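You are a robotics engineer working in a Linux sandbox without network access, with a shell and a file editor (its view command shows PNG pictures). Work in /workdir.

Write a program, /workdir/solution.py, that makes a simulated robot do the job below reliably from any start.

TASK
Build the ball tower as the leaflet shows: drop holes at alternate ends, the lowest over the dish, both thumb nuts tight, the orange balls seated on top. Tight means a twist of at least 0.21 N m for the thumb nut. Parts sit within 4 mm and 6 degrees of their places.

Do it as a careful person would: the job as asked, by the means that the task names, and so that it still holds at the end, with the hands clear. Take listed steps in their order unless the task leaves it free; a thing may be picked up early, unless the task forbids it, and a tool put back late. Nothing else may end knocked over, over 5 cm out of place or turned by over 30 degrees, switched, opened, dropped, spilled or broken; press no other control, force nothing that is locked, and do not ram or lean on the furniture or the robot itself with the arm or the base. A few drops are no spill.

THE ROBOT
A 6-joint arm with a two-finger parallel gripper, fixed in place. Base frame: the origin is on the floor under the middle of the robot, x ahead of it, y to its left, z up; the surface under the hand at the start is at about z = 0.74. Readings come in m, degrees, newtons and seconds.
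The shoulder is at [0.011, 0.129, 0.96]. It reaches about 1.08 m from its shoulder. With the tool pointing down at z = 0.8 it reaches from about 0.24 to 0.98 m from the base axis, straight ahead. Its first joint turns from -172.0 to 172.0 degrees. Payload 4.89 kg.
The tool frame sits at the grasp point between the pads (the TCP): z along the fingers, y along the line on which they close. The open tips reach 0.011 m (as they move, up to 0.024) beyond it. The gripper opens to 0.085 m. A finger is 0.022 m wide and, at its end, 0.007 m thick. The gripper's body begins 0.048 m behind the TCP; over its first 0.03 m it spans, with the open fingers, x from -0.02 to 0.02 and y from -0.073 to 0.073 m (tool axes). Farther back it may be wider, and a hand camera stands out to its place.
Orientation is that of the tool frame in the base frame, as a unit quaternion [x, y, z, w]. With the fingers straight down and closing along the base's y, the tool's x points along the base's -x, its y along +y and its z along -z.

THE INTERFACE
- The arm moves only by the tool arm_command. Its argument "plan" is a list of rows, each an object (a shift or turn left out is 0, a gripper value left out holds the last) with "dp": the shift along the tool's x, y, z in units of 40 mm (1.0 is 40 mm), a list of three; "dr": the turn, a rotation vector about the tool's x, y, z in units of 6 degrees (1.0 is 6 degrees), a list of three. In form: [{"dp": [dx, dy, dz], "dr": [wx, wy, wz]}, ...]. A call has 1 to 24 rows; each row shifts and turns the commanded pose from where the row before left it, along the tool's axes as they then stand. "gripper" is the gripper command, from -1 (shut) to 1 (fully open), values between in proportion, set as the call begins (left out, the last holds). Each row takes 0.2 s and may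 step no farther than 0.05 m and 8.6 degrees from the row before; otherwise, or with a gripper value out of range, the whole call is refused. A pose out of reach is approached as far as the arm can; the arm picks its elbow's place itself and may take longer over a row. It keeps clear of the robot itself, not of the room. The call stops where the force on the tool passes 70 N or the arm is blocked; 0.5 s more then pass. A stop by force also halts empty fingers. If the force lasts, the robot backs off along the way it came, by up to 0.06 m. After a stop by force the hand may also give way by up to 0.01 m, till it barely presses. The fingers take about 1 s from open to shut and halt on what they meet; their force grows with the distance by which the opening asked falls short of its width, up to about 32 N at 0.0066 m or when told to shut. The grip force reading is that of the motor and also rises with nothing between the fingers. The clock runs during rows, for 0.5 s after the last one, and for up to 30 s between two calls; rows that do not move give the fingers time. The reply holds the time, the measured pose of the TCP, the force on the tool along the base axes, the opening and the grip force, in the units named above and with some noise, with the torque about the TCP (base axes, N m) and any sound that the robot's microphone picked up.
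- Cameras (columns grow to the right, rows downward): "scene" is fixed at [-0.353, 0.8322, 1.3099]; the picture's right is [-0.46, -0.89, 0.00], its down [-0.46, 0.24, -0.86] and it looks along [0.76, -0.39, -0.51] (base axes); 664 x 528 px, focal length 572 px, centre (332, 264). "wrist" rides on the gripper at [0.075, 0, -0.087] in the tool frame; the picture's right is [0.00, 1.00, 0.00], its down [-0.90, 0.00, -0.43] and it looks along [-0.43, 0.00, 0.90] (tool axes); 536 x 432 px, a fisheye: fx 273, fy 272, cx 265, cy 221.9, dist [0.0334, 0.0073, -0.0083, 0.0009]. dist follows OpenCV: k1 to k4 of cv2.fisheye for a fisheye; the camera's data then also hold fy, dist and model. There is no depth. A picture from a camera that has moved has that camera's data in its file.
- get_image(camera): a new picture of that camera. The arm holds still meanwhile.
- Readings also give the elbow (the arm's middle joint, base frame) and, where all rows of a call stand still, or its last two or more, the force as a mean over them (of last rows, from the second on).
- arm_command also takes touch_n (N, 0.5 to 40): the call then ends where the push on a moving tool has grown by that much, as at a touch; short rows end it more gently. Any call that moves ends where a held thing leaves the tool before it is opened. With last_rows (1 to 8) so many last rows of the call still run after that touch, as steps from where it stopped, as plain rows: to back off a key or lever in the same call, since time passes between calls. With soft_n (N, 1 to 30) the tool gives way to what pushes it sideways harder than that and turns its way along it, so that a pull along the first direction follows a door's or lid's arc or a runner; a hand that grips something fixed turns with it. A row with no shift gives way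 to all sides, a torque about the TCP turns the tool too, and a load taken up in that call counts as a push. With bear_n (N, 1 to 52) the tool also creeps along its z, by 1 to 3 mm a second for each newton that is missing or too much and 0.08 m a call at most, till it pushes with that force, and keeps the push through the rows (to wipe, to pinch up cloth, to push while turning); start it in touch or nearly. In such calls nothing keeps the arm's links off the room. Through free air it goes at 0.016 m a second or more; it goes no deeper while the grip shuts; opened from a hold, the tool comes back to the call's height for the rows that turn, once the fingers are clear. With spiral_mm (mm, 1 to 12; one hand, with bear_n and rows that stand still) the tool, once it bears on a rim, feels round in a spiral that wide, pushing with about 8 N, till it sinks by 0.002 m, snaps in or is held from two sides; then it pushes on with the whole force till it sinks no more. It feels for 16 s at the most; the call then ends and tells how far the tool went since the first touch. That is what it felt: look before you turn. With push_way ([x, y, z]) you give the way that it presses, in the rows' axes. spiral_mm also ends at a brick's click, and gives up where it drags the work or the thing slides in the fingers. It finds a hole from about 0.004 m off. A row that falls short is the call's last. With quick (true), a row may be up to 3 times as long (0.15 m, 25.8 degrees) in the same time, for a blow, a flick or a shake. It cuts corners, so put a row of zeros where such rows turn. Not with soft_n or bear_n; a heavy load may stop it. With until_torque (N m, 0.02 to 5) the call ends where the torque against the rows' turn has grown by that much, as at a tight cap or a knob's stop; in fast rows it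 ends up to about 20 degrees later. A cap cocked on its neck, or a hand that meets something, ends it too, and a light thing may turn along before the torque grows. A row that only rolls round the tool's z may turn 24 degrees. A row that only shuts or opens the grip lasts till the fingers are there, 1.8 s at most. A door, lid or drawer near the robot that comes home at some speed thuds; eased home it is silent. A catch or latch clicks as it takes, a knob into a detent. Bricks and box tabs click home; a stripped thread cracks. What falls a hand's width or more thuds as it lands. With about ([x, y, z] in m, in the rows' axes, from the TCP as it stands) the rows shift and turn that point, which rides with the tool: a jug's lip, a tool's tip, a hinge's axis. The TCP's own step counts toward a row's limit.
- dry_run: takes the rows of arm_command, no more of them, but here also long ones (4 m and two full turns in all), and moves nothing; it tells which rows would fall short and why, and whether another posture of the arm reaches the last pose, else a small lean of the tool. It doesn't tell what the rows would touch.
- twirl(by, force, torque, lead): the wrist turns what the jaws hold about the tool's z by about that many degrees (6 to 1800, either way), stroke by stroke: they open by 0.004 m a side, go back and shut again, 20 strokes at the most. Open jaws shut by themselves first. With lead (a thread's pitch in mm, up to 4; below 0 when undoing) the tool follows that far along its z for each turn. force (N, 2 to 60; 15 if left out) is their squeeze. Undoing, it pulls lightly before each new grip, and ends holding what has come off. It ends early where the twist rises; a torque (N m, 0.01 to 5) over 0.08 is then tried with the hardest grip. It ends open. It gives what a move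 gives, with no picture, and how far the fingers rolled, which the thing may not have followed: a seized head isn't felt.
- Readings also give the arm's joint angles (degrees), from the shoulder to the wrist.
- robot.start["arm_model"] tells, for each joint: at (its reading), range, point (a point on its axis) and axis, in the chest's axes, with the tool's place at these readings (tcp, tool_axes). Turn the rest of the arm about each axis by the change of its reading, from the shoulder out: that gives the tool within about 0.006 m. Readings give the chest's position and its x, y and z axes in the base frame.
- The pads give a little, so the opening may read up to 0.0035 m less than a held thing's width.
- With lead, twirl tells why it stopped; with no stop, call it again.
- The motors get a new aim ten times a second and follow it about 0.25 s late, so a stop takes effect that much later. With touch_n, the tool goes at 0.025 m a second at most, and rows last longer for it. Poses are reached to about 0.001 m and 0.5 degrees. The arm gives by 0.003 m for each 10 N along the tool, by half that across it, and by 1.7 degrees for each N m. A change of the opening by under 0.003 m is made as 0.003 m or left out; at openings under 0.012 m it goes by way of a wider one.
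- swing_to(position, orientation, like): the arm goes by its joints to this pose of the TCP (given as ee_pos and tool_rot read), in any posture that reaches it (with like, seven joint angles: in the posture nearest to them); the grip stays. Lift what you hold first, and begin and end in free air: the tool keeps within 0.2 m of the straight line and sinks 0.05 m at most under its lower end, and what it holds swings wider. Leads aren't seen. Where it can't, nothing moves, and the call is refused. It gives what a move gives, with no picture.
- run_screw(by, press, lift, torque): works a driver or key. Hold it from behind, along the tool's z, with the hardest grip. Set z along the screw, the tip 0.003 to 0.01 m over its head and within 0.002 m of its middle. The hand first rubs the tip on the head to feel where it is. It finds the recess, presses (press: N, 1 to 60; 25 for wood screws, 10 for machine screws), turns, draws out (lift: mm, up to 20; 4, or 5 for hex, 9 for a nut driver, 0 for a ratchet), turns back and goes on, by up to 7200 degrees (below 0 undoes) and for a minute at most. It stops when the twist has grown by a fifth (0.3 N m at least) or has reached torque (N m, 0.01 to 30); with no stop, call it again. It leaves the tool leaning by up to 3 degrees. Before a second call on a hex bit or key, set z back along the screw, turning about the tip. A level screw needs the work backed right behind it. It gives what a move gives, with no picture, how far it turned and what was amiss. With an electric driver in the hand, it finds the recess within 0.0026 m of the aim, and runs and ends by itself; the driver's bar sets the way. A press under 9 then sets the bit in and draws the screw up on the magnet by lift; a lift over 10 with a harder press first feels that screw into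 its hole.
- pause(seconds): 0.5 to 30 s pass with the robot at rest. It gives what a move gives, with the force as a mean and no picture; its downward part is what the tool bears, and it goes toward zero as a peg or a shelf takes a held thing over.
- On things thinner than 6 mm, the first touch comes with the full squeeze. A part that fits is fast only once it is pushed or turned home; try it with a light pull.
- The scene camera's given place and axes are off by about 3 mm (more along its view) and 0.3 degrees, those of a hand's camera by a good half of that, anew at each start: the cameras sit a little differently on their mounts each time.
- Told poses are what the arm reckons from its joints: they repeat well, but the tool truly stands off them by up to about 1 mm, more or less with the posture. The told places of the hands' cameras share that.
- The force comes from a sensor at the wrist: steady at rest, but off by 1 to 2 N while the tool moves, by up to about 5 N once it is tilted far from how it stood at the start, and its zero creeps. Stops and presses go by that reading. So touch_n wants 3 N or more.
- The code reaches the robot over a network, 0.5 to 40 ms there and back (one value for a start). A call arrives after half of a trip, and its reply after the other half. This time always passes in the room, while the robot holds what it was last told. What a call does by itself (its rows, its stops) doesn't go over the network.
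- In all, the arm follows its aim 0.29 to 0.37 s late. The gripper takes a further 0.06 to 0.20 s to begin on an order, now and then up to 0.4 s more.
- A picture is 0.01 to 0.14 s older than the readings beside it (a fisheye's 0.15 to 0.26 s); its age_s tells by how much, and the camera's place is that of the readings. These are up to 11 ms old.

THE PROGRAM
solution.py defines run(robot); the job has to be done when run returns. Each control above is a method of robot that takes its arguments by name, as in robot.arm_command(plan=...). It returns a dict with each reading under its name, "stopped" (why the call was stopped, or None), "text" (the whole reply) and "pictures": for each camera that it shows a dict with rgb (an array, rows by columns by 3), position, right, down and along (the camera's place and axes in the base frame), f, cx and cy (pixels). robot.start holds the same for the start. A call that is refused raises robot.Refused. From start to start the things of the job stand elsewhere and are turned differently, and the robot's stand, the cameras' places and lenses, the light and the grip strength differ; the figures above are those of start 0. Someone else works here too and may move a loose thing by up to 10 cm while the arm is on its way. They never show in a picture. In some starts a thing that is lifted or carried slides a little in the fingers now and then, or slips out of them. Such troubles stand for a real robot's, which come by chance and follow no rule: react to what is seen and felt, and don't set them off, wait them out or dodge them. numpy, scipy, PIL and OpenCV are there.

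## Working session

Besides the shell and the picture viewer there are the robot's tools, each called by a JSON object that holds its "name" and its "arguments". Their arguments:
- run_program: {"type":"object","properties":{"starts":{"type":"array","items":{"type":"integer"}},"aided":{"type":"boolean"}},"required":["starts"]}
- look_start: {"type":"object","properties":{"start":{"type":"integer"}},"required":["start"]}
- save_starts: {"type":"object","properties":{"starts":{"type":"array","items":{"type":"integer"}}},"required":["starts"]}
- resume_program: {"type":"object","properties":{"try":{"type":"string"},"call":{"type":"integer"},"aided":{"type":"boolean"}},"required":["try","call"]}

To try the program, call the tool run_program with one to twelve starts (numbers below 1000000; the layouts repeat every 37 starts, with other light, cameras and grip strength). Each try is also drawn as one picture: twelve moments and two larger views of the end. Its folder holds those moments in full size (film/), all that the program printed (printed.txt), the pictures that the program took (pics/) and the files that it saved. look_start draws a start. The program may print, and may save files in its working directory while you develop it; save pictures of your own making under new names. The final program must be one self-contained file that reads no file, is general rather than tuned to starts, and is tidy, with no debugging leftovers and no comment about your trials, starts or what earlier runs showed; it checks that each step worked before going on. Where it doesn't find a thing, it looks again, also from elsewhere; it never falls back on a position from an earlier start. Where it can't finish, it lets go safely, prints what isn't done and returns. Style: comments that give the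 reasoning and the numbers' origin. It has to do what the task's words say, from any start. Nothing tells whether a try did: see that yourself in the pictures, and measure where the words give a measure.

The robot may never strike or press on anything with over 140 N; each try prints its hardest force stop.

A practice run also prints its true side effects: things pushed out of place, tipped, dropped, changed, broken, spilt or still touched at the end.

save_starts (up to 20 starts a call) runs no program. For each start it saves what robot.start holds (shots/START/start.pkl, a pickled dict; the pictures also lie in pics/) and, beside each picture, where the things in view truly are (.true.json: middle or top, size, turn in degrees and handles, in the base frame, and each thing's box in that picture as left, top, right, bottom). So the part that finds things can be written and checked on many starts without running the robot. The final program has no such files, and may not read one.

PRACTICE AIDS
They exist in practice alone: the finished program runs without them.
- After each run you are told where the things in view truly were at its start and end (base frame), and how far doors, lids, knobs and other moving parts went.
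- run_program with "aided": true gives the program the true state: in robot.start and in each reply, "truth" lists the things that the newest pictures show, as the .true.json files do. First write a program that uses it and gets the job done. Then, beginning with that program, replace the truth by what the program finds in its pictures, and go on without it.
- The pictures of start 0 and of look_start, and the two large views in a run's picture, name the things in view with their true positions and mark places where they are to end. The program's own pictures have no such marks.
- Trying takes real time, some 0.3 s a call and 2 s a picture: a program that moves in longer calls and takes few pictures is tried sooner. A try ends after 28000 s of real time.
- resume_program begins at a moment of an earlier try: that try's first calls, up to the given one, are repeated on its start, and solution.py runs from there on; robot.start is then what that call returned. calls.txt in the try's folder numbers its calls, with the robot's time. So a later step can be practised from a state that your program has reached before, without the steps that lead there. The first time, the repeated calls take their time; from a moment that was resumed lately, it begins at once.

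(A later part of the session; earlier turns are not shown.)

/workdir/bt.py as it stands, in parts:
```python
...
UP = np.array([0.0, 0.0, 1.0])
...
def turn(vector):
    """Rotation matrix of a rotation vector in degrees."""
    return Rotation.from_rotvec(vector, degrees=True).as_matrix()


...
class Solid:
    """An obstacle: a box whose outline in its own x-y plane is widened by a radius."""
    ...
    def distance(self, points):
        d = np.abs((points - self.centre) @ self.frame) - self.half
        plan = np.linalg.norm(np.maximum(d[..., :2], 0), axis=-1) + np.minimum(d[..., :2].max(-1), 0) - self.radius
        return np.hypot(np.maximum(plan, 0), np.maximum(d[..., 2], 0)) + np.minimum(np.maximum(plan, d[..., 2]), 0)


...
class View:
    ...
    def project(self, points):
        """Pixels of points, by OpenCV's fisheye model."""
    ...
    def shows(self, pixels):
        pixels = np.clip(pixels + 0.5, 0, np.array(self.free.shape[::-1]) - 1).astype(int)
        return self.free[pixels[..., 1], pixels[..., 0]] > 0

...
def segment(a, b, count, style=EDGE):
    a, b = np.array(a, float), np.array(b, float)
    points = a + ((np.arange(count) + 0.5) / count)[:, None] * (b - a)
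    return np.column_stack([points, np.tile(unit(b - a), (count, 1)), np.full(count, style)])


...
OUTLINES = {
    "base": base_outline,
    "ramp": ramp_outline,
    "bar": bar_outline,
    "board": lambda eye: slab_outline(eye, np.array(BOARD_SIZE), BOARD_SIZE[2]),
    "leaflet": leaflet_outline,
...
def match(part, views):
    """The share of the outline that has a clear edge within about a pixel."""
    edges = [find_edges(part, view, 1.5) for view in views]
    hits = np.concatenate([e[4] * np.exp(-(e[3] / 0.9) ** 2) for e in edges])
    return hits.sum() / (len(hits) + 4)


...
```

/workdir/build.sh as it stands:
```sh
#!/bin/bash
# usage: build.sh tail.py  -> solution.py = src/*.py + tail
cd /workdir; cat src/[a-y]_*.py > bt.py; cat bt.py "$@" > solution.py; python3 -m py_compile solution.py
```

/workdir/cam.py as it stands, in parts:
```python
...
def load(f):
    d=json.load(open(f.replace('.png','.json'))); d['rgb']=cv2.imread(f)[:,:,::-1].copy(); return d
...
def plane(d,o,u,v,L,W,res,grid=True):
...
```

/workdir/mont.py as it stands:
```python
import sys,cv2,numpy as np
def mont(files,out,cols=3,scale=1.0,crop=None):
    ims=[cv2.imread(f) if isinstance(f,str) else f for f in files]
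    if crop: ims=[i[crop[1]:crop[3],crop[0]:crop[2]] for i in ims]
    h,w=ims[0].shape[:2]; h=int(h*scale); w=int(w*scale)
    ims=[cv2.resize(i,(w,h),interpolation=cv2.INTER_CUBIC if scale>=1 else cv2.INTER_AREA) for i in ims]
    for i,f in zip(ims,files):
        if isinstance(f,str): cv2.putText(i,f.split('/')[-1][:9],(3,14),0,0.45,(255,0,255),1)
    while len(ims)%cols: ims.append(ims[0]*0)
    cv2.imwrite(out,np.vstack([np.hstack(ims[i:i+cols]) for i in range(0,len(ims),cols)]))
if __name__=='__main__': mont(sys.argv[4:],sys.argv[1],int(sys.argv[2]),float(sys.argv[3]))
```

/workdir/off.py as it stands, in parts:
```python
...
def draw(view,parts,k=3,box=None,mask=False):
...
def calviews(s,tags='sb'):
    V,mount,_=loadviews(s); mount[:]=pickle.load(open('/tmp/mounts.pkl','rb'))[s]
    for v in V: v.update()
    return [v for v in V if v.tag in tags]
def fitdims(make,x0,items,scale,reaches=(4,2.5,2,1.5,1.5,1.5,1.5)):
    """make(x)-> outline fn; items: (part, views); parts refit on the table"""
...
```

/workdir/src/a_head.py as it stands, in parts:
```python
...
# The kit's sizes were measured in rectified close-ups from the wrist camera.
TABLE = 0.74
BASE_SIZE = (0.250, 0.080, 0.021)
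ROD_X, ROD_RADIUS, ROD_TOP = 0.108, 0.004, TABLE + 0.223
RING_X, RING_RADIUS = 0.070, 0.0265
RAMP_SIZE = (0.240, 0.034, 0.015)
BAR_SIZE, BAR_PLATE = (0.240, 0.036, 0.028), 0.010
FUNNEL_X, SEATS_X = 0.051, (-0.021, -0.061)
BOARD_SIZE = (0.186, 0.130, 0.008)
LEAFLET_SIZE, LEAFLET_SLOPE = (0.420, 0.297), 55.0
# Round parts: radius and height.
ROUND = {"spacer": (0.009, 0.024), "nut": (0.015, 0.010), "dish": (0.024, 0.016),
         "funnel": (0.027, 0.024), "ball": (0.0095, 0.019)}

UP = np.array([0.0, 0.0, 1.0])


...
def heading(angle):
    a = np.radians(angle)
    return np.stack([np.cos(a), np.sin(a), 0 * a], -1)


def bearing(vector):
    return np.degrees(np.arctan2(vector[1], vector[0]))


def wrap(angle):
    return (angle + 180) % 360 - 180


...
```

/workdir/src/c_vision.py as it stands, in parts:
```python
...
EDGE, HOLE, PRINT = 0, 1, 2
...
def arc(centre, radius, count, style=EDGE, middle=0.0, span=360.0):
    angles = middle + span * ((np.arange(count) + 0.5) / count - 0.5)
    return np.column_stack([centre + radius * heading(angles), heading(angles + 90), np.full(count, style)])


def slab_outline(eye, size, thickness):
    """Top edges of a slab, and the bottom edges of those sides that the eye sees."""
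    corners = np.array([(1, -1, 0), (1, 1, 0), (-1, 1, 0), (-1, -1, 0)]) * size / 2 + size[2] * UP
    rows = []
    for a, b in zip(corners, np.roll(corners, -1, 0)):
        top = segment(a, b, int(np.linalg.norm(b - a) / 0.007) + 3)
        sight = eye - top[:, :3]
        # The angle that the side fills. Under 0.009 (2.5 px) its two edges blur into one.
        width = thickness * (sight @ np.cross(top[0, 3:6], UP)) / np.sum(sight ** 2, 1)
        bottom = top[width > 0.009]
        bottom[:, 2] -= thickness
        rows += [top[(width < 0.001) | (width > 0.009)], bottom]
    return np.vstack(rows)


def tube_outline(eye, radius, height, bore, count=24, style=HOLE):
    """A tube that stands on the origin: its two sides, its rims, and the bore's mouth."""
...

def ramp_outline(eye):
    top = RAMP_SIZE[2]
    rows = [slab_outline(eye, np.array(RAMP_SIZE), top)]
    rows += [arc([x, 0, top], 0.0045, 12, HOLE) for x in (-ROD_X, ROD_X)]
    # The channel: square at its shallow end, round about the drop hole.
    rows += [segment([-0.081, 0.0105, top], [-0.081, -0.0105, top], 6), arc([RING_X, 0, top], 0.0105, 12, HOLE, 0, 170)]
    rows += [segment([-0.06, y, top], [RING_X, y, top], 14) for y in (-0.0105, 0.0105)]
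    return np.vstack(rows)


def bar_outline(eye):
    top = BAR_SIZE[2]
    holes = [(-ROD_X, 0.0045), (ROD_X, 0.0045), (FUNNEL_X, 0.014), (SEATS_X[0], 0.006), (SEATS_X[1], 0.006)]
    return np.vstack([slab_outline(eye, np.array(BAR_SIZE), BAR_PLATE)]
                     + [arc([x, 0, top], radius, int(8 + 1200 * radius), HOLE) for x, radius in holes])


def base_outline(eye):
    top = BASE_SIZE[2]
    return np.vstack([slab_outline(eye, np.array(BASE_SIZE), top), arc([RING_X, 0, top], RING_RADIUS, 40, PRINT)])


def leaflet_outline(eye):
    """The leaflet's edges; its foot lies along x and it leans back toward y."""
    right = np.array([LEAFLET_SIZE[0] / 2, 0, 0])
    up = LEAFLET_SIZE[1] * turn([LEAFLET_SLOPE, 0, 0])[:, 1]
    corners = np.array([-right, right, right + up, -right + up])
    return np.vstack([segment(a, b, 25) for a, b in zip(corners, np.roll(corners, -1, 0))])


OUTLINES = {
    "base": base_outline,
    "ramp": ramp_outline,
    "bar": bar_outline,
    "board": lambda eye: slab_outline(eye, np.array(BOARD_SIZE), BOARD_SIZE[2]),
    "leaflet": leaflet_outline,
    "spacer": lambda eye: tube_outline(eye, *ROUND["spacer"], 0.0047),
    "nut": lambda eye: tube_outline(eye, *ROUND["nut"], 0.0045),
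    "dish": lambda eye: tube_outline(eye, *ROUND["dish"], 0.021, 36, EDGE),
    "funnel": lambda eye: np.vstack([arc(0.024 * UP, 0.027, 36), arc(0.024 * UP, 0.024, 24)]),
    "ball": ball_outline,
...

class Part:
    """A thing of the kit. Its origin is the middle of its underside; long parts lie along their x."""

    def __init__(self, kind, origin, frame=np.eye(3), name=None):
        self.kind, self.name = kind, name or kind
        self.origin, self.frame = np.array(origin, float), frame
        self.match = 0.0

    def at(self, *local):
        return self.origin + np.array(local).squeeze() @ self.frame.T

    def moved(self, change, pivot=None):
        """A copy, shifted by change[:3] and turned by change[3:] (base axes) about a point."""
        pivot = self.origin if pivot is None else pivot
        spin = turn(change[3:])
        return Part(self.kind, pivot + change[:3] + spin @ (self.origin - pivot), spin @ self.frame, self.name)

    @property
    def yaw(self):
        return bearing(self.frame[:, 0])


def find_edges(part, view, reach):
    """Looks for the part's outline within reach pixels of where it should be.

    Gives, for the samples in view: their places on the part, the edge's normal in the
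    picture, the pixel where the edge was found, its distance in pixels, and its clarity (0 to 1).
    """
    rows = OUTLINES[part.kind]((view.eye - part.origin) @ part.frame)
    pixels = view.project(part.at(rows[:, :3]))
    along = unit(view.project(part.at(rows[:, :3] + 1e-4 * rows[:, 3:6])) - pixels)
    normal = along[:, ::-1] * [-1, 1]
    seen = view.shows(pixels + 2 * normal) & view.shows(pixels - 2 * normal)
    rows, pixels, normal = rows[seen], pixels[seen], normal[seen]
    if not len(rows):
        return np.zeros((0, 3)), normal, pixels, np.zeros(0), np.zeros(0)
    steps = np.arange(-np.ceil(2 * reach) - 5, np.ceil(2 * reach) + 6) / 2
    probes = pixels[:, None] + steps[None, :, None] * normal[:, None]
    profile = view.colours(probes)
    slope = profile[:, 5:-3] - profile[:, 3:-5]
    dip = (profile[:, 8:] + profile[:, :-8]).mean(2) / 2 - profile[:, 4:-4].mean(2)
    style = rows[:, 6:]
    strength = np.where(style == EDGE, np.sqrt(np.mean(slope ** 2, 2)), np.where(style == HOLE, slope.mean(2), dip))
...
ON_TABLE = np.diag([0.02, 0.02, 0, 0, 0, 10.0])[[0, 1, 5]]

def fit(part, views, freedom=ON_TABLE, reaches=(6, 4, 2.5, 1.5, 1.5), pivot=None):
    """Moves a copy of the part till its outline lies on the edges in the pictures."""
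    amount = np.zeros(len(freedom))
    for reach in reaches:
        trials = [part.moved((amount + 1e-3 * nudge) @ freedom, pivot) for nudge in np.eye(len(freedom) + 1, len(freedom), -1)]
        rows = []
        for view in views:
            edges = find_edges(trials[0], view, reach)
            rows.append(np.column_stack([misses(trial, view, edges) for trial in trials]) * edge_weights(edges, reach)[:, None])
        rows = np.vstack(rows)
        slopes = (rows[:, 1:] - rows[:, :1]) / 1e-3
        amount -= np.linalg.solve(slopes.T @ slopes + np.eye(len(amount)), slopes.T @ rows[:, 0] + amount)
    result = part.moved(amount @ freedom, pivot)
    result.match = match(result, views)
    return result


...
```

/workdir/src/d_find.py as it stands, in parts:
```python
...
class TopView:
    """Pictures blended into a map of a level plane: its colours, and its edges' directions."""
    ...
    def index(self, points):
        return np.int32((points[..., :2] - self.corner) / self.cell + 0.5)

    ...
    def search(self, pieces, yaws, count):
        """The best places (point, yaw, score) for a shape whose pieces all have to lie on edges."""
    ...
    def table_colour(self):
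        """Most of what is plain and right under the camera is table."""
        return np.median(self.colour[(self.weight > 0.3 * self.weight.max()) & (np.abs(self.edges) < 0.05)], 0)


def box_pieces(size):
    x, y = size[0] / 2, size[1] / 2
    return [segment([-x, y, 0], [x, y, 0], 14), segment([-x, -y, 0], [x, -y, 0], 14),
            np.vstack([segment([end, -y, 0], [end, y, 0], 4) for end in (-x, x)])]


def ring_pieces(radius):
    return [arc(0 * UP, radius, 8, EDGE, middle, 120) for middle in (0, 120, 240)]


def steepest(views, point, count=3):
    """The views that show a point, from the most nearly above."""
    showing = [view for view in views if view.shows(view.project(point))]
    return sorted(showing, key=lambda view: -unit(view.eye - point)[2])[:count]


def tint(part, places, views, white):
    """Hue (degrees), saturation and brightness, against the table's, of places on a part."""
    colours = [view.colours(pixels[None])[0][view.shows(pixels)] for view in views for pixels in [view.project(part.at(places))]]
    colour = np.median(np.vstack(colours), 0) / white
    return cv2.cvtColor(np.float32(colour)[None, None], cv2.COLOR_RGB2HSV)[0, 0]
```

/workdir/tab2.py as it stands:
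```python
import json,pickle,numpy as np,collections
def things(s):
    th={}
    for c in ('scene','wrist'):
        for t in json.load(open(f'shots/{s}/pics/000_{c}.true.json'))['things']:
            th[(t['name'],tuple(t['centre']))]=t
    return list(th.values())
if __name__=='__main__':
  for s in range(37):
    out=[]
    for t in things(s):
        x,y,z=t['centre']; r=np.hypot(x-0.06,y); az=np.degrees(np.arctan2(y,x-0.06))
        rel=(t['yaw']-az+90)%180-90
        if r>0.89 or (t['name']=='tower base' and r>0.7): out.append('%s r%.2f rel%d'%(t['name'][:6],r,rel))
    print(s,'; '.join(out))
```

View /workdir/v/m.png

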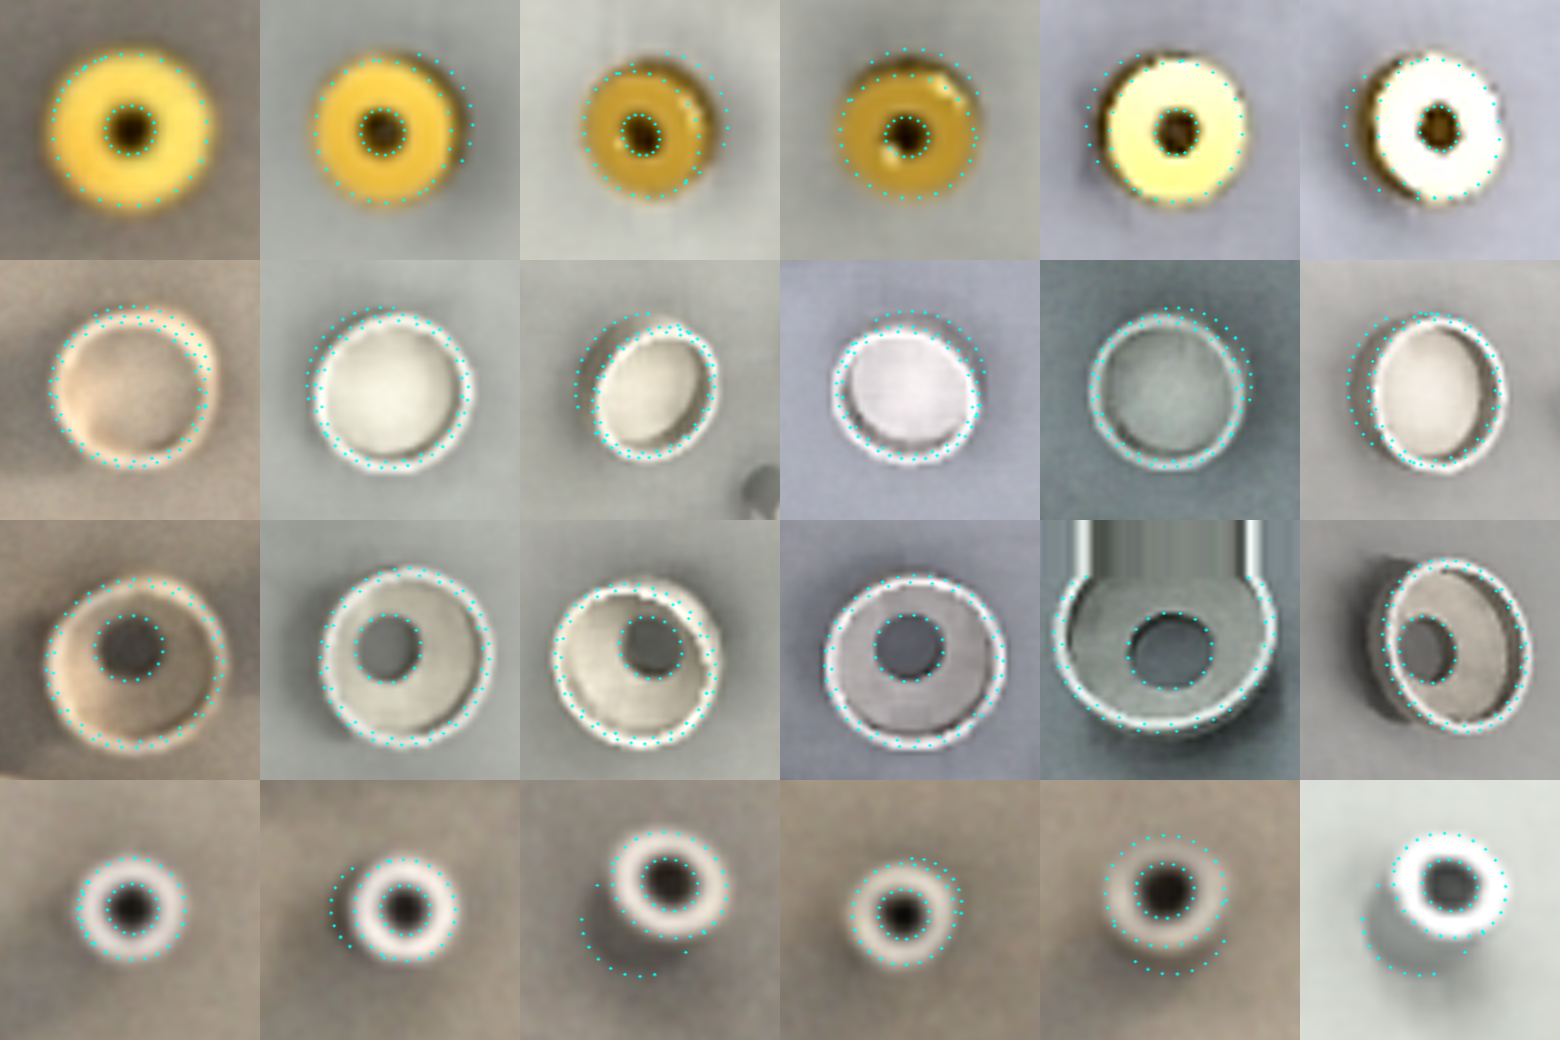

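```bash
cd /workdir; cat > /tmp/d4.py <<'E'
import sys,time; sys.path.insert(0,'/workdir')
from off import *
I=pickle.load(open('/tmp/items.pkl','rb'))
def leaf(x):
    def f(eye):
        right=np.array([x[0]/2,0,0]); up=x[1]*turn([x[2]*1000,0,0])[:,1]
        c=np.array([-right,right,right+up,-right+up])+x[3]*UP
        return np.vstack([segment(a,b,25) for a,b in zip(c,np.roll(c,-1,0))])
    return f
it=[(I['leaflet'][i][0],[v for v in I['V'][i] if v.shows(v.project(I['leaflet'][i][0].origin))]) for i in(0,1,3,6,7)]
x,P,m=fitdims(leaf,[.424,.33,.055,.002],it,np.array([.01,.01,.003,.003]),(8,6,4,4,3,2,2,1.5,1.5))
for L in np.arange(.27,.37,.005):
    OUTLINES['tmp']=lambda e:leaf([.4205,L,.06,.0057])(e)[50:75]
    print('%.3f'%L,np.array([match(p,W) for p,(_,W) in zip(P,it)]),end=' | ')
E
python3 /tmp/d4.py
```

```text
0.270 [0.   0.02 0.34 0.   0.62] | 0.275 [0.   0.   0.   0.   0.17] | 0.280 [0.   0.   0.   0.   0.07] | 0.285 [0.   0.   0.   0.   0.06] | 0.290 [0.  0.  0.  0.  0.2] | 0.295 [0.   0.   0.   0.   0.06] | 0.300 [0. 0. 0. 0. 0.] | 0.305 [0. 0. 0. 0. 0.] | 0.310 [0. 0. 0. 0. 0.] | 0.315 [0. 0. 0. 0. 0.] | 0.320 [0. 0. 0. 0. 0.] | 0.325 [0. 0. 0. 0. 0.] | 0.330 [0. 0. 0. 0. 0.] | 0.335 [0. 0. 0. 0. 0.] | 0.340 [0. 0. 0. 0. 0.] | 0.345 [0. 0. 0. 0. 0.] | 0.350 [0. 0. 0. 0. 0.] | 0.355 [0. 0. 0. 0. 0.] | 0.360 [0. 0. 0. 0. 0.] | 0.365 [0. 0. 0. 0. 0.] | 
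```

```bash
cd /workdir; cat > /tmp/d5.py <<'E'
import sys,time; sys.path.insert(0,'/workdir')
from off import *
import cam
I=pickle.load(open('/tmp/items.pkl','rb')); ims=[]
for i,s in ((1,5),(3,9),(7,30)):
    p=I['leaflet'][i][0]; up=p.frame@turn([60,0,0])[:,1]
    ims.append(cam.plane(cam.load(f'shots/{s}/pics/000_scene.png'),p.origin+.15*up-0.0033*p.frame[:,1],p.frame[:,0],-up,.5,.4,.001))
mont(ims,'v/m.png',3)
E
python3 /tmp/d5.py
```

```text
(no output)
```

View /workdir/v/m.png

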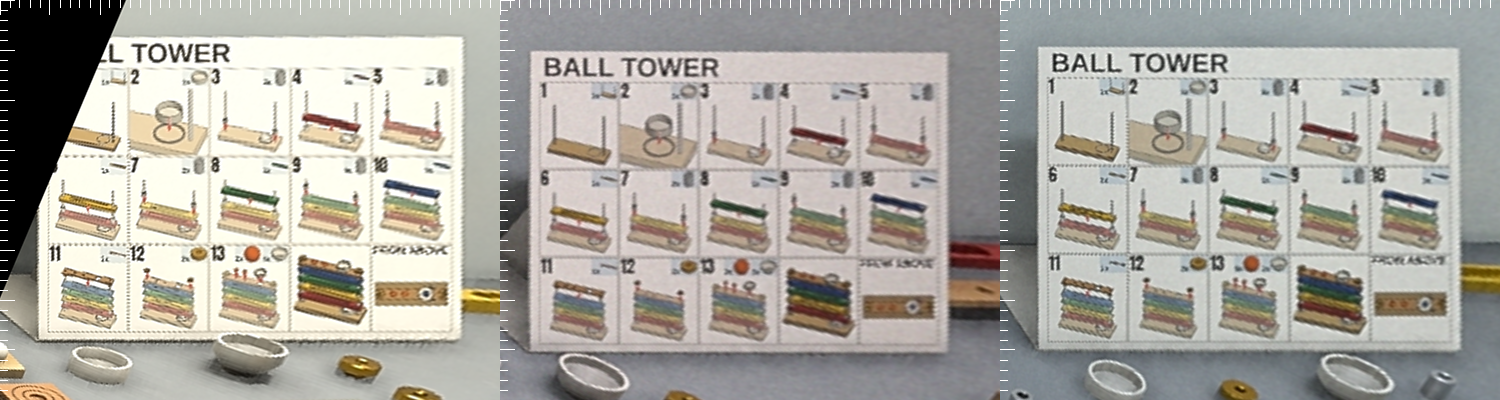

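```bash
cd /workdir; python3 - <<'E'
s=open('src/a_head.py').read()
a=s.index('TABLE = 0.74'); b=s.index('UP = np')
s=s[:a]+'''TABLE = 0.74
# Flat-sided things: length, width and height. The leaflet's are those of its sloping face.
BOXES = {"base": (0.249, 0.079, 0.022), "ramp": (0.240, 0.034, 0.015), "bar": (0.240, 0.036, 0.028),
         "board": (0.190, 0.134, 0.008), "leaflet": (0.420, 0.300, 0.006)}
# Round things: radius and height.
ROUND = {"spacer": (0.009, 0.024), "nut": (0.014, 0.014), "dish": (0.024, 0.016),
         "funnel": (0.0265, 0.025), "ball": (0.0095, 0.019)}
ROD_X, ROD_RADIUS, ROD_TOP = 0.108, 0.004, TABLE + 0.223
DROP_X = 0.068                      # of the ring on the base, and of a ramp's drop hole
FUNNEL_X, SEATS_X = 0.050, (-0.022, -0.062)
BAR_PLATE, LEAFLET_SLOPE = 0.008, 60.0
# The ramps from the bottom up, as in the leaflet, with their hues.
RAMPS = {"red": 2, "yellow": 46, "green": 130, "blue": 218}

'''+s[b:]
open('src/a_head.py','w').write(s)
s=open('src/c_vision.py').read()
a=s.index('def ramp_outline'); b=s.index('class Part:')
s=s[:a]+'''def ramp_outline(eye):
    top = BOXES["ramp"][2]
    rows = [slab_outline(eye, BOXES["ramp"], top)]
    rows += [arc([x, 0, top], 0.0044, 12, HOLE) for x in (-ROD_X, ROD_X)]
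    # The channel: square at its shallow end, round about the drop hole.
    rows += [segment([-0.0845, 0.0105, top], [-0.0845, -0.0105, top], 6), arc([DROP_X, 0, top], 0.0105, 12, HOLE, 0, 170)]
    rows += [segment([-0.06, y, top], [DROP_X, y, top], 14) for y in (-0.0105, 0.0105)]
    return np.vstack(rows)


def bar_outline(eye):
    top = BOXES["bar"][2]
    holes = [(-ROD_X, 0.0043), (ROD_X, 0.0043), (FUNNEL_X, 0.014), (SEATS_X[0], 0.006), (SEATS_X[1], 0.006)]
    return np.vstack([slab_outline(eye, BOXES["bar"], BAR_PLATE)]
                     + [arc([x, 0, top], radius, int(8 + 1200 * radius), HOLE) for x, radius in holes])


def base_outline(eye):
    top = BOXES["base"][2]
    return np.vstack([slab_outline(eye, BOXES["base"], top), arc([DROP_X, 0, top], 0.0264, 40, PRINT)])


def leaflet_outline(eye):
    """The leaflet's edges; its foot lies along x and it leans back toward y."""
    width, length, foot = BOXES["leaflet"]
    right, up = np.array([width / 2, 0, 0]), length * turn([LEAFLET_SLOPE, 0, 0])[:, 1]
    corners = np.array([-right, right, right + up, -right + up]) + foot * UP
    return np.vstack([segment(a, b, 25) for a, b in zip(corners, np.roll(corners, -1, 0))])


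def top_outline(kind, bore, style):
    """Only the upper face of a round part, whose lower edge is rounded or hidden."""
    radius, height = ROUND[kind]
    return np.vstack([arc(height * UP, radius - 0.0003, 32), arc(height * UP, bore, 20, style)])


OUTLINES = {
    "base": base_outline,
    "ramp": ramp_outline,
    "bar": bar_outline,
    "board": lambda eye: slab_outline(eye, BOXES["board"], BOXES["board"][2]),
    "leaflet": leaflet_outline,
    "spacer": lambda eye: tube_outline(eye, 0.0088, 0.024, 0.0044),
    "nut": lambda eye: top_outline("nut", 0.0044, HOLE),
    "dish": lambda eye: top_outline("dish", 0.0216, EDGE),
    "funnel": lambda eye: np.vstack([top_outline("funnel", 0.0242, EDGE), arc(0.009 * UP, 0.0105, 16, HOLE)]),
    "ball": ball_outline,
}


'''+s[b:]
s=s.replace('''np.array([(1, -1, 0), (1, 1, 0), (-1, 1, 0), (-1, -1, 0)]) * size / 2''','''np.array([(1, -1, 0), (1, 1, 0), (-1, 1, 0), (-1, -1, 0)]) / 2 * size''')
s=s.replace('''    @property
    def yaw(self):
        return bearing(self.frame[:, 0])
''','''    @property
    def yaw(self):
        return bearing(self.frame[:, 0])

    @property
    def height(self):
        return (BOXES.get(self.kind) or ROUND[self.kind])[-1]

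    @property
    def centre(self):
        return self.at(0, 0, self.height / 2)

    @property
    def lying(self):
        return self.frame[2, 2] < 0.7

    def solid(self):
        if self.kind == "leaflet":
            # The face, and the stand behind it as a thick slab.
            frame, half = self.frame @ turn([LEAFLET_SLOPE, 0, 0]), np.array([*BOXES["leaflet"][:2], 0.15]) / 2
            return Solid(self.at(0, 0, self.height) + frame @ (half * [0, 1, -1]), frame, half)
        if self.kind in ROUND:
            return Solid(self.centre, self.frame, [0, 0, self.height / 2], ROUND[self.kind][0])
        return Solid(self.centre, self.frame, np.array(BOXES[self.kind]) / 2)
''')
s=s.replace('''def fit(part, views, freedom=ON_TABLE, reaches=(6, 4, 2.5, 1.5, 1.5), pivot=None):
    """Moves a copy of the part till its outline lies on the edges in the pictures."""
''','''def fit(part, views, freedom=ON_TABLE, reaches=(6, 4, 2.5, 1.5, 1.5), pivot=None):
    """Moves a copy of the part till its outline lies on the edges in the pictures."""
''')
s=s.replace("pivot = self.origin if pivot is None else pivot","pivot = self.centre if pivot is None else pivot")
open('src/c_vision.py','w').write(s)

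s=open('src/d_find.py').read()
a=s.index('def tint(')
s=s[:a]+'''def tint(part, places, views, white):
    """Hue (degrees), saturation and brightness, against the table's, of places on a part."""
    colours = []
    for view in views:
        pixels = view.project(part.at(places))
        colours += list(view.colours(pixels[None])[0][view.shows(pixels)])
    colour = np.median(colours or [white], 0) / white
    return cv2.cvtColor(np.float32(colour)[None, None], cv2.COLOR_RGB2HSV)[0, 0]


def spot(x, z, radius):
    return arc([x, 0, z], radius, 12)[:, :3]


def looks_right(part, views, white):
    """Whether the colours, too, are those of this kind. Names a ramp after its hue."""
    if part.kind == "ramp":
        hue, saturation, _ = tint(part, spot(0.093, part.height, 0.006), views, white)
        part.name = min(RAMPS, key=lambda name: abs(wrap(hue - RAMPS[name])))
        return saturation > 0.12
    if part.kind == "ball":
        hue, saturation, _ = tint(part, spot(0, part.height / 2, 0.004), views, white)
        return 10 < hue < 42 and saturation > 0.4
    if part.kind == "leaflet":
        face = spot(0, 0, 0.1) @ turn([LEAFLET_SLOPE, 0, 0]).T + 0.12 * turn([LEAFLET_SLOPE, 0, 0])[:, 1]
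        return tint(part, face, views, white)[2] > 1.05
    if part.lying:
        return tint(part, segment(0 * UP, part.height * UP, 12)[:, :3], views, white)[1] < 0.25
    if part.kind in ("spacer", "nut"):
        bore, face = (tint(part, spot(0, part.height, radius), views, white) for radius in (0.001, 0.0068))
        return bore[2] < 0.75 * face[2] and (part.kind == "nut" or face[1] < 0.25)
    if part.kind in ("dish", "funnel"):
        return tint(part, spot(0, part.height, 0.02), views, white)[1] < 0.25
    return True


def guesses(kind, low, high, count):
    """Rough poses for a kind, from the top views at the low things' level and at the high ones'."""
    def on_table(point, yaw):
        return Part(kind, [*point[:2], TABLE], turn([0, 0, yaw]))

    if kind == "leaflet":
        foot = [segment([x, 0, 0], [x + 0.14, 0, 0], 8) for x in (-0.21, -0.07, 0.07)]
        return [[on_table(point, yaw + 180 * (heading(yaw + 90) @ point < 0))]
                for point, yaw, _ in low.search(foot, np.arange(0, 180, 2), 16)]
    if kind == "lying spacer":
        radius, length = ROUND["spacer"]
        return [[Part("spacer", [*point[:2], TABLE + radius] - length / 2 * heading(yaw), turn([0, 0, yaw]) @ turn([0, 90, 0]))]
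                for point, yaw, _ in low.search(box_pieces((length, 2 * radius)), np.arange(0, 180, 15), 40)]
    top = high if (BOXES.get(kind) or ROUND[kind])[-1] > 0.02 else low
    if kind in BOXES:
        return [[on_table(point, yaw), on_table(point, yaw + 180)]
                for point, yaw, _ in top.search(box_pieces(BOXES[kind]), np.arange(0, 180, 3), count + 6)]
    pieces = ring_pieces(ROUND[kind][0]) + (ring_pieces(0.0044) if kind in ("spacer", "nut") else [])
    return [[on_table(point, 0)] for point, _, _ in top.search(pieces, [0], 2 * count + 14)]


def find(wanted, views, known, agreeing=3):
    """Finds up to so many things of each kind, apart from the known ones, best first.

    A find has to match in that many views at once, which rules out the leaflet's drawings.
    """
    low, high = TopView(views, TABLE + 0.012), TopView(views, TABLE + 0.025)
    white, found = low.table_colour(), []

    def taken(part):
        """Only the parts' tray has things on it."""
        return any(other.solid().distance(part.centre) < 0.004 for other in known + found if other.kind != "board")

    def set_down(part):
        for board in known + found:
            if board.kind == "board" and part.kind in ROUND and not part.lying:
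                if board.solid().distance(part.origin + 0.001 * UP) < 0:
                    # A ball lies in one of the tray's holes.
                    part.origin[2] = TABLE + board.height - 0.0022 * (part.kind == "ball")
        return part

    for kind in sorted(wanted, key=[*BOXES, "funnel", "dish", "nut", "ball", "spacer"].index):
        missing = wanted[kind]
        for shape in [kind] + ["lying spacer"] * (kind == "spacer"):
            fitted = []
            for options in guesses(shape, low, high, missing) if missing else []:
                seen_in = steepest(views, options[0].centre, 6 if kind == "leaflet" else agreeing)
                if seen_in and not taken(options[0]):
                    reaches = (16, 12, 8, 6, 4, 2.5) if kind == "leaflet" else (6, 4, 2.5, 1.5)
                    part = max((fit(set_down(option), seen_in, reaches=reaches) for option in options), key=lambda p: p.match)
                    if part.match > 0.4 and looks_right(part, seen_in, white):
                        fitted.append(part)
            for part in sorted(fitted, key=lambda p: -p.match):
                if missing and not taken(part):
                    found.append(part)
                    missing -= 1
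    return found
'''
open('src/d_find.py','w').write(s)
E
./build.sh; cat > /tmp/d6.py <<'E'
import sys,time; sys.path.insert(0,'/workdir')
from off import *
KIT=dict(base=1,ramp=4,bar=1,board=1,leaflet=2,funnel=1,dish=1,nut=2,ball=2,spacer=8)
for s in (0,5,8,9,12,13,16,30):
    V=calviews(s); t=time.time(); F=find({k:n+2 for k,n in KIT.items()},V,[]); T=things(s)
    def ok(p):
        t=min(T,key=lambda t:np.hypot(*(p.centre-t['centre'])[:2])); d=np.hypot(*(p.centre-t['centre'])[:2])
        if d>.004: return '?' if p.kind not in('board','leaflet','funnel','nut') else ''
        if p.kind in BOXES and abs(wrap(p.yaw-t['yaw']))>3: return '!'
        return ''
    print(s,'%.1fs'%(time.time()-t),' '.join('%s%s%s%d'%(p.name[:3],'L'*int(p.lying),ok(p),100*p.match) for p in F))
E
python3 /tmp/d6.py
```

```text
0 4.0s bas85 bas?44 red88 yel84 blu83 gre74 bar76 boa90 lea92 fun53 dis53 nut86 nut81 bal?87 bal86 spa83 spa82 spa81 spa81 spa81 spa80 spa78
5 4.5s bas91 red93 yel91 blu90 gre81 bar88 boa89 boa46 lea93 fun57 dis53 dis?44 dis?42 nut90 nut85 bal?91 bal90 bal?68 spa91 spa89 spa87 spa87 spa87 spa86 spa85 spaL?52 spaL?48 spaL?41
8 5.2s bas90 blu88 yel85 red84 gre82 bar83 boa93 boa49 lea83 fun63 dis62 dis?46 nut86 nut81 nut50 nut45 bal89 bal?89 bal?66 spa88 spa87 spa87 spa86 spa86 spa84 spa82 spaL?48 spaL?46 spaL?43
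9 6.0s bas91 yel92 blu91 gre87 red83 yel?45 bar92 boa90 boa42 boa40 fun70 dis65 dis?43 dis?41 nut91 nut84 bal89 bal?89 bal?74 spa90 spa90 spa90 spa90 spa89 spa89 spa89 spaL61 spaL?51 spaL?40
12 5.5s bas91 blu92 yel92 red91 gre87 bar90 boa91 boa45 lea91 lea46 fun75 dis71 nut90 nut87 bal?90 bal88 bal?68 spa90 spa90 spa90 spa88 spa87 spa86 spa85 spa84 spaL?57 spaL?57
13 5.0s bas91 yel93 blu88 gre87 red83 bar92 boa92 boa40 lea86 fun72 fun40 dis72 dis?42 nut86 nut86 nut44 bal91 bal?89 bal?66 spa91 spa88 spa87 spa85 spa85 spa84 spa82 spa73 spaL?49 spaL?44
16 5.1s bas90 bas?41 red93 yel93 blu87 gre45 bar91 boa93 boa42 lea94 fun69 dis64 nut91 nut87 bal?87 bal81 spa89 spa88 spa87 spa87 spa87 spa86 spa84 spaL?42
30 6.1s bas91 bas?41 red94 blu93 gre88 yel83 bar88 boa92 boa44 boa42 lea89 fun73 dis75 nut88 nut87 bal?91 bal88 bal?66 spa88 spa86 spa85 spa85 spa85 spa85 spa84 spa83 spaL?44 spaL?44
```

```bash
cd /workdir; cat > /tmp/d7.py <<'E'
import sys,time; sys.path.insert(0,'/workdir')
from off import *
ims=[]
for s in (0,5,8,9,16):
    V=calviews(s); t=[t for t in things(s) if t['tilt']>45][0]; c=np.array(t['centre']); print(t)
    low=TopView(V,TABLE+.012); G=guesses('lying spacer',low,low,1)
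    d=[np.linalg.norm(g[0].centre-c) for g in G]; i=np.argmin(d); W=steepest(V,c,3); f=fit(G[i][0],W); print(i,d[i],f.match,(f.centre-c)*1000)
    for v in W: ims.append(draw(v,[f] if d[i]<.01 else [],7,(c,260,260)))
    k=low.index(c); ims.append(cv2.resize(np.uint8(np.dstack([np.abs(low.edges[k[0]-20:k[0]+20,k[1]-20:k[1]+20])*255]*3)),(260,260)))
mont(ims,'v/m.png',8,.85)
E
python3 /tmp/d7.py
```

```text
{'name': 'metal spacer', 'centre': [0.359, 0.61, 0.748], 'size': [0.018, 0.018, 0.024], 'yaw': 124.0, 'tilt': 90, 'foot_top_z': [0.737, 0.76], 'box': [461, 74, 479, 98]}
22 0.06535432915545808 0.39357485194801883 [50.2  41.61  1.  ]
{'name': 'metal spacer', 'centre': [0.339, 0.507, 0.748], 'size': [0.018, 0.018, 0.024], 'yaw': 139.0, 'tilt': 90, 'foot_top_z': [0.737, 0.76], 'box': [252, 117, 272, 137]}
12 0.003582457787979053 0.5285054866797722 [ 2.57 -3.28  1.  ]
{'name': 'metal spacer', 'centre': [0.397, 0.725, 0.748], 'size': [0.018, 0.018, 0.024], 'yaw': 47.0, 'tilt': 90, 'foot_top_z': [0.737, 0.76], 'box': [334, 292, 352, 309]}
34 0.11352669778834315 0.4615057132757494 [-41.21 105.46   1.  ]
{'name': 'metal spacer', 'centre': [0.284, 0.555, 0.748], 'size': [0.018, 0.018, 0.024], 'yaw': -45.0, 'tilt': 90, 'foot_top_z': [0.737, 0.76], 'box': [493, 11, 517, 41]}
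20 0.0025839059973062142 0.6196628057583483 [1.69 0.33 1.  ]
{'name': 'metal spacer', 'centre': [0.442, 0.785, 0.748], 'size': [0.018, 0.018, 0.024], 'yaw': -36.0, 'tilt': 90, 'foot_top_z': [0.737, 0.76], 'box': [520, 159, 531, 173]}
12 0.1271445899625996 0.42041252054333295 [ 99.72 -79.86   1.  ]
```

View /workdir/v/m.png

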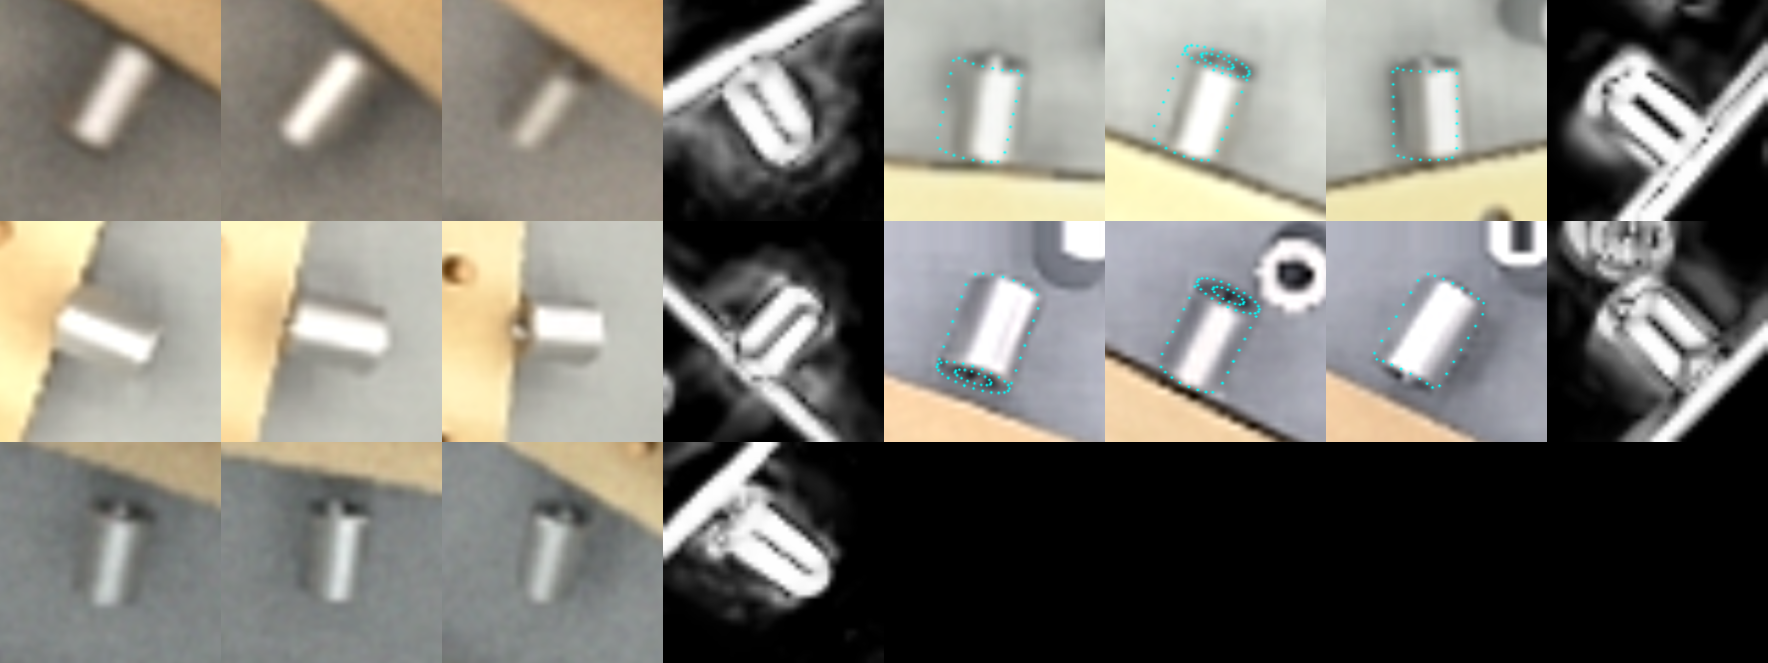

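```bash
cd /workdir; python3 - <<'E'
s=open('src/d_find.py').read()
s=s.replace('''def looks_right(''','''def fit_streak(part, views):
    """Fits a lying spacer. It mirrors the grey table, so it shows only by the gleam along its back."""
    along, thirds = np.linspace(-0.0105, 0.0105, 9), np.arange(9) // 3
    places = np.array([(x, y) for y in (0, -0.009, 0.009) for x in along]
                      + [(x, y) for x in (-0.015, 0.015) for y in (-0.002, 0, 0.002)])
    centre, yaw = part.centre, bearing(part.frame[:, 2])
    for step, turn_step in ((0.002, 6), (0.0007, 2)):
        poses = np.array(list(itertools.product(range(-4, 5), repeat=3))) * [step, step, turn_step] + [*centre[:2], yaw]
        points = (np.insert(poses[:, :2], 2, centre[2] + 0.007, axis=1)[:, None]
                  + places[:, :1] * heading(poses[:, 2:]) + places[:, 1:] * heading(poses[:, 2:] + 90))
        # In the blue channel the wooden tray, too, is darker than the gleam.
        level = np.log(np.stack([view.colours(view.project(points))[..., 2] for view in views]) + 10)
        back = level[..., :9]
        around = np.stack([level[..., a:b].mean(-1) for a, b in ((9, 18), (18, 27), (27, 30), (30, 33))], -1)
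        contrast = np.min([back[..., thirds == i].mean(-1) for i in range(3)], 0) - around.max(-1)
        best = np.argmax((contrast + 2 * (back.mean(-1) - around.mean(-1))).mean(0))
        centre[:2], yaw = poses[best, :2], poses[best, 2]
    result = lying_spacer(centre, yaw)
    result.match = np.mean(np.clip(contrast[:, best] / 0.3, -1, 1))
    return result


def lying_spacer(point, yaw):
    radius, length = ROUND["spacer"]
    return Part("spacer", [*point[:2], TABLE + radius] - length / 2 * heading(yaw), turn([0, 0, yaw]) @ turn([0, 90, 0]))


def refit(part, views):
    """The part as these views show it, if it lies within a few pixels of where it was thought to."""
    if part.lying:
        return fit_streak(part, views)
    return fit(part, views, reaches=(16, 12, 8, 6, 4, 2.5) if part.kind == "leaflet" else (8, 5, 3, 2, 1.5, 1.5))


def looks_right(''')
s=s.replace('''        radius, length = ROUND["spacer"]
        return [[Part("spacer", [*point[:2], TABLE + radius] - length / 2 * heading(yaw), turn([0, 0, yaw]) @ turn([0, 90, 0]))]
                for point, yaw, _ in low.search(box_pieces((length, 2 * radius)), np.arange(0, 180, 15), 40)]
''','''        return [[lying_spacer(point, yaw)] for point, yaw, _ in low.search(box_pieces((0.023, 0.009)), np.arange(0, 180, 15), 120)]
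''')
s=s.replace('''                    reaches = (16, 12, 8, 6, 4, 2.5) if kind == "leaflet" else (6, 4, 2.5, 1.5)
                    part = max((fit(set_down(option), seen_in, reaches=reaches) for option in options), key=lambda p: p.match)
''','''                    part = max((refit(set_down(option), seen_in) for option in options), key=lambda p: p.match)
''')
s=s.replace('''        return 10 < hue < 42 and saturation > 0.4
''','''        return 10 < hue < 42 and saturation > 0.15 + tint(part, spot(0, 0, 0.016), views, white)[1]
''')
open('src/d_find.py','w').write(s)
E
./build.sh; python3 /tmp/d6.py; cat > /tmp/d8.py <<'E'
import sys,time; sys.path.insert(0,'/workdir')
from off import *
for s in (9,16,0):
    V=calviews(s); low=TopView(V,TABLE+.012); white=low.table_colour()
    for g in guesses('leaflet',low,low,2):
        W=steepest(V,g[0].centre,6)
        if not W: continue
        f=refit(g[0],W); face = spot(0, 0, 0.1) @ turn([LEAFLET_SLOPE, 0, 0]).T + 0.12 * turn([LEAFLET_SLOPE, 0, 0])[:, 1]
        if f.match>.4: print(s,g[0].origin,f.origin,f.match,tint(f,face,W,white))
E
python3 /tmp/d8.py
```

```text
0 5.6s bas85 bas?45 red88 yel84 blu83 gre74 bar76 boa90 lea92 fun53 dis53 nut86 nut81 bal?87 bal86 spa83 spa82 spa81 spa81 spa80 spa80 spa78 spaL88 spaL?44
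5 6.9s bas91 red93 yel91 blu90 gre81 bar88 boa89 boa48 boa40 lea93 fun56 dis?54 dis?44 dis?41 nut90 nut85 bal?91 bal90 spa91 spa89 spa87 spa87 spa87 spa86 spa85 spaL92 spaL?91 spaL?90
8 5.2s bas90 bas?41 blu88 yel85 red85 gre81 yel?49 bar83 boa93 lea83 fun64 dis59 nut86 nut80 bal?89 bal89 bal?44 spa88 spa87 spa86 spa86 spa86 spa84 spa81 spaL91 spaL?49
9 5.8s bas91 bas?43 yel92 blu91 gre87 red83 bar92 boa90 boa46 boa41 lea65 fun70 dis64 dis?44 dis?43 nut91 nut84 bal89 bal?88 spa90 spa90 spa90 spa90 spa89 spa89 spa88 spaL100 spaL?95 spaL?65
12 5.9s bas91 blu92 yel92 red91 gre87 bar90 boa91 boa47 boa40 lea91 lea46 fun76 dis71 nut90 nut87 bal?90 bal88 spa90 spa90 spa90 spa88 spa87 spa86 spa85 spa84 spaL?99 spaL?97
13 6.7s bas91 yel93 blu88 gre87 red83 bar92 boa93 boa40 lea86 fun73 fun41 dis73 dis?40 nut86 nut85 nut45 bal91 bal?89 spa91 spa88 spa87 spa85 spa85 spa83 spa82 spa73 spaL?99 spaL?94
16 5.4s bas90 bas?40 red93 yel93 blu86 gre81 yel?40 bar91 boa93 boa42 lea94 fun70 dis64 nut92 nut87 bal?87 bal81 spa89 spa88 spa88 spa87 spa87 spa86 spa84 spaL97 spaL?85
30 6.6s bas91 bas?41 red94 blu93 gre87 yel83 bar88 boa92 boa45 boa43 lea89 fun73 dis75 nut88 nut87 bal?92 bal88 spa88 spa86 spa85 spa85 spa85 spa84 spa84 spa84 spaL?93 spaL?90
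9 [0.58 0.66 0.74] [0.58 0.66 0.74] 0.913760981521775 [24.56  0.15  1.14]
9 [0.51 0.72 0.74] [0.52 0.72 0.74] 0.6517825704455733 [28.94  0.26  1.09]
16 [0.6  0.81 0.74] [0.6  0.81 0.74] 0.9445835968776521 [32.11  0.13  1.23]
16 [0.91 0.78 0.74] [0.91 0.78 0.74] 0.4395029368557208 [123.6    0.01   0.98]
16 [0.96 0.72 0.74] [0.96 0.73 0.74] 0.638421745652045 [76.83  0.01  0.96]
16 [0.85 0.63 0.74] [0.86 0.63 0.74] 0.47379854136670635 [231.91   0.06   0.8 ]
16 [0.87 0.62 0.74] [0.87 0.62 0.74] 0.4943454653458302 [251.09   0.13   0.75]
0 [0.55 0.72 0.74] [0.55 0.73 0.74] 0.9277875574327793 [125.57   0.02   1.47]
0 [0.99 0.55 0.74] [1.   0.54 0.74] 0.5118241151219799 [20.46  0.04  1.  ]
0 [0.97 0.57 0.74] [0.97 0.57 0.74] 0.45791008494043656 [31.18  0.02  0.88]
```

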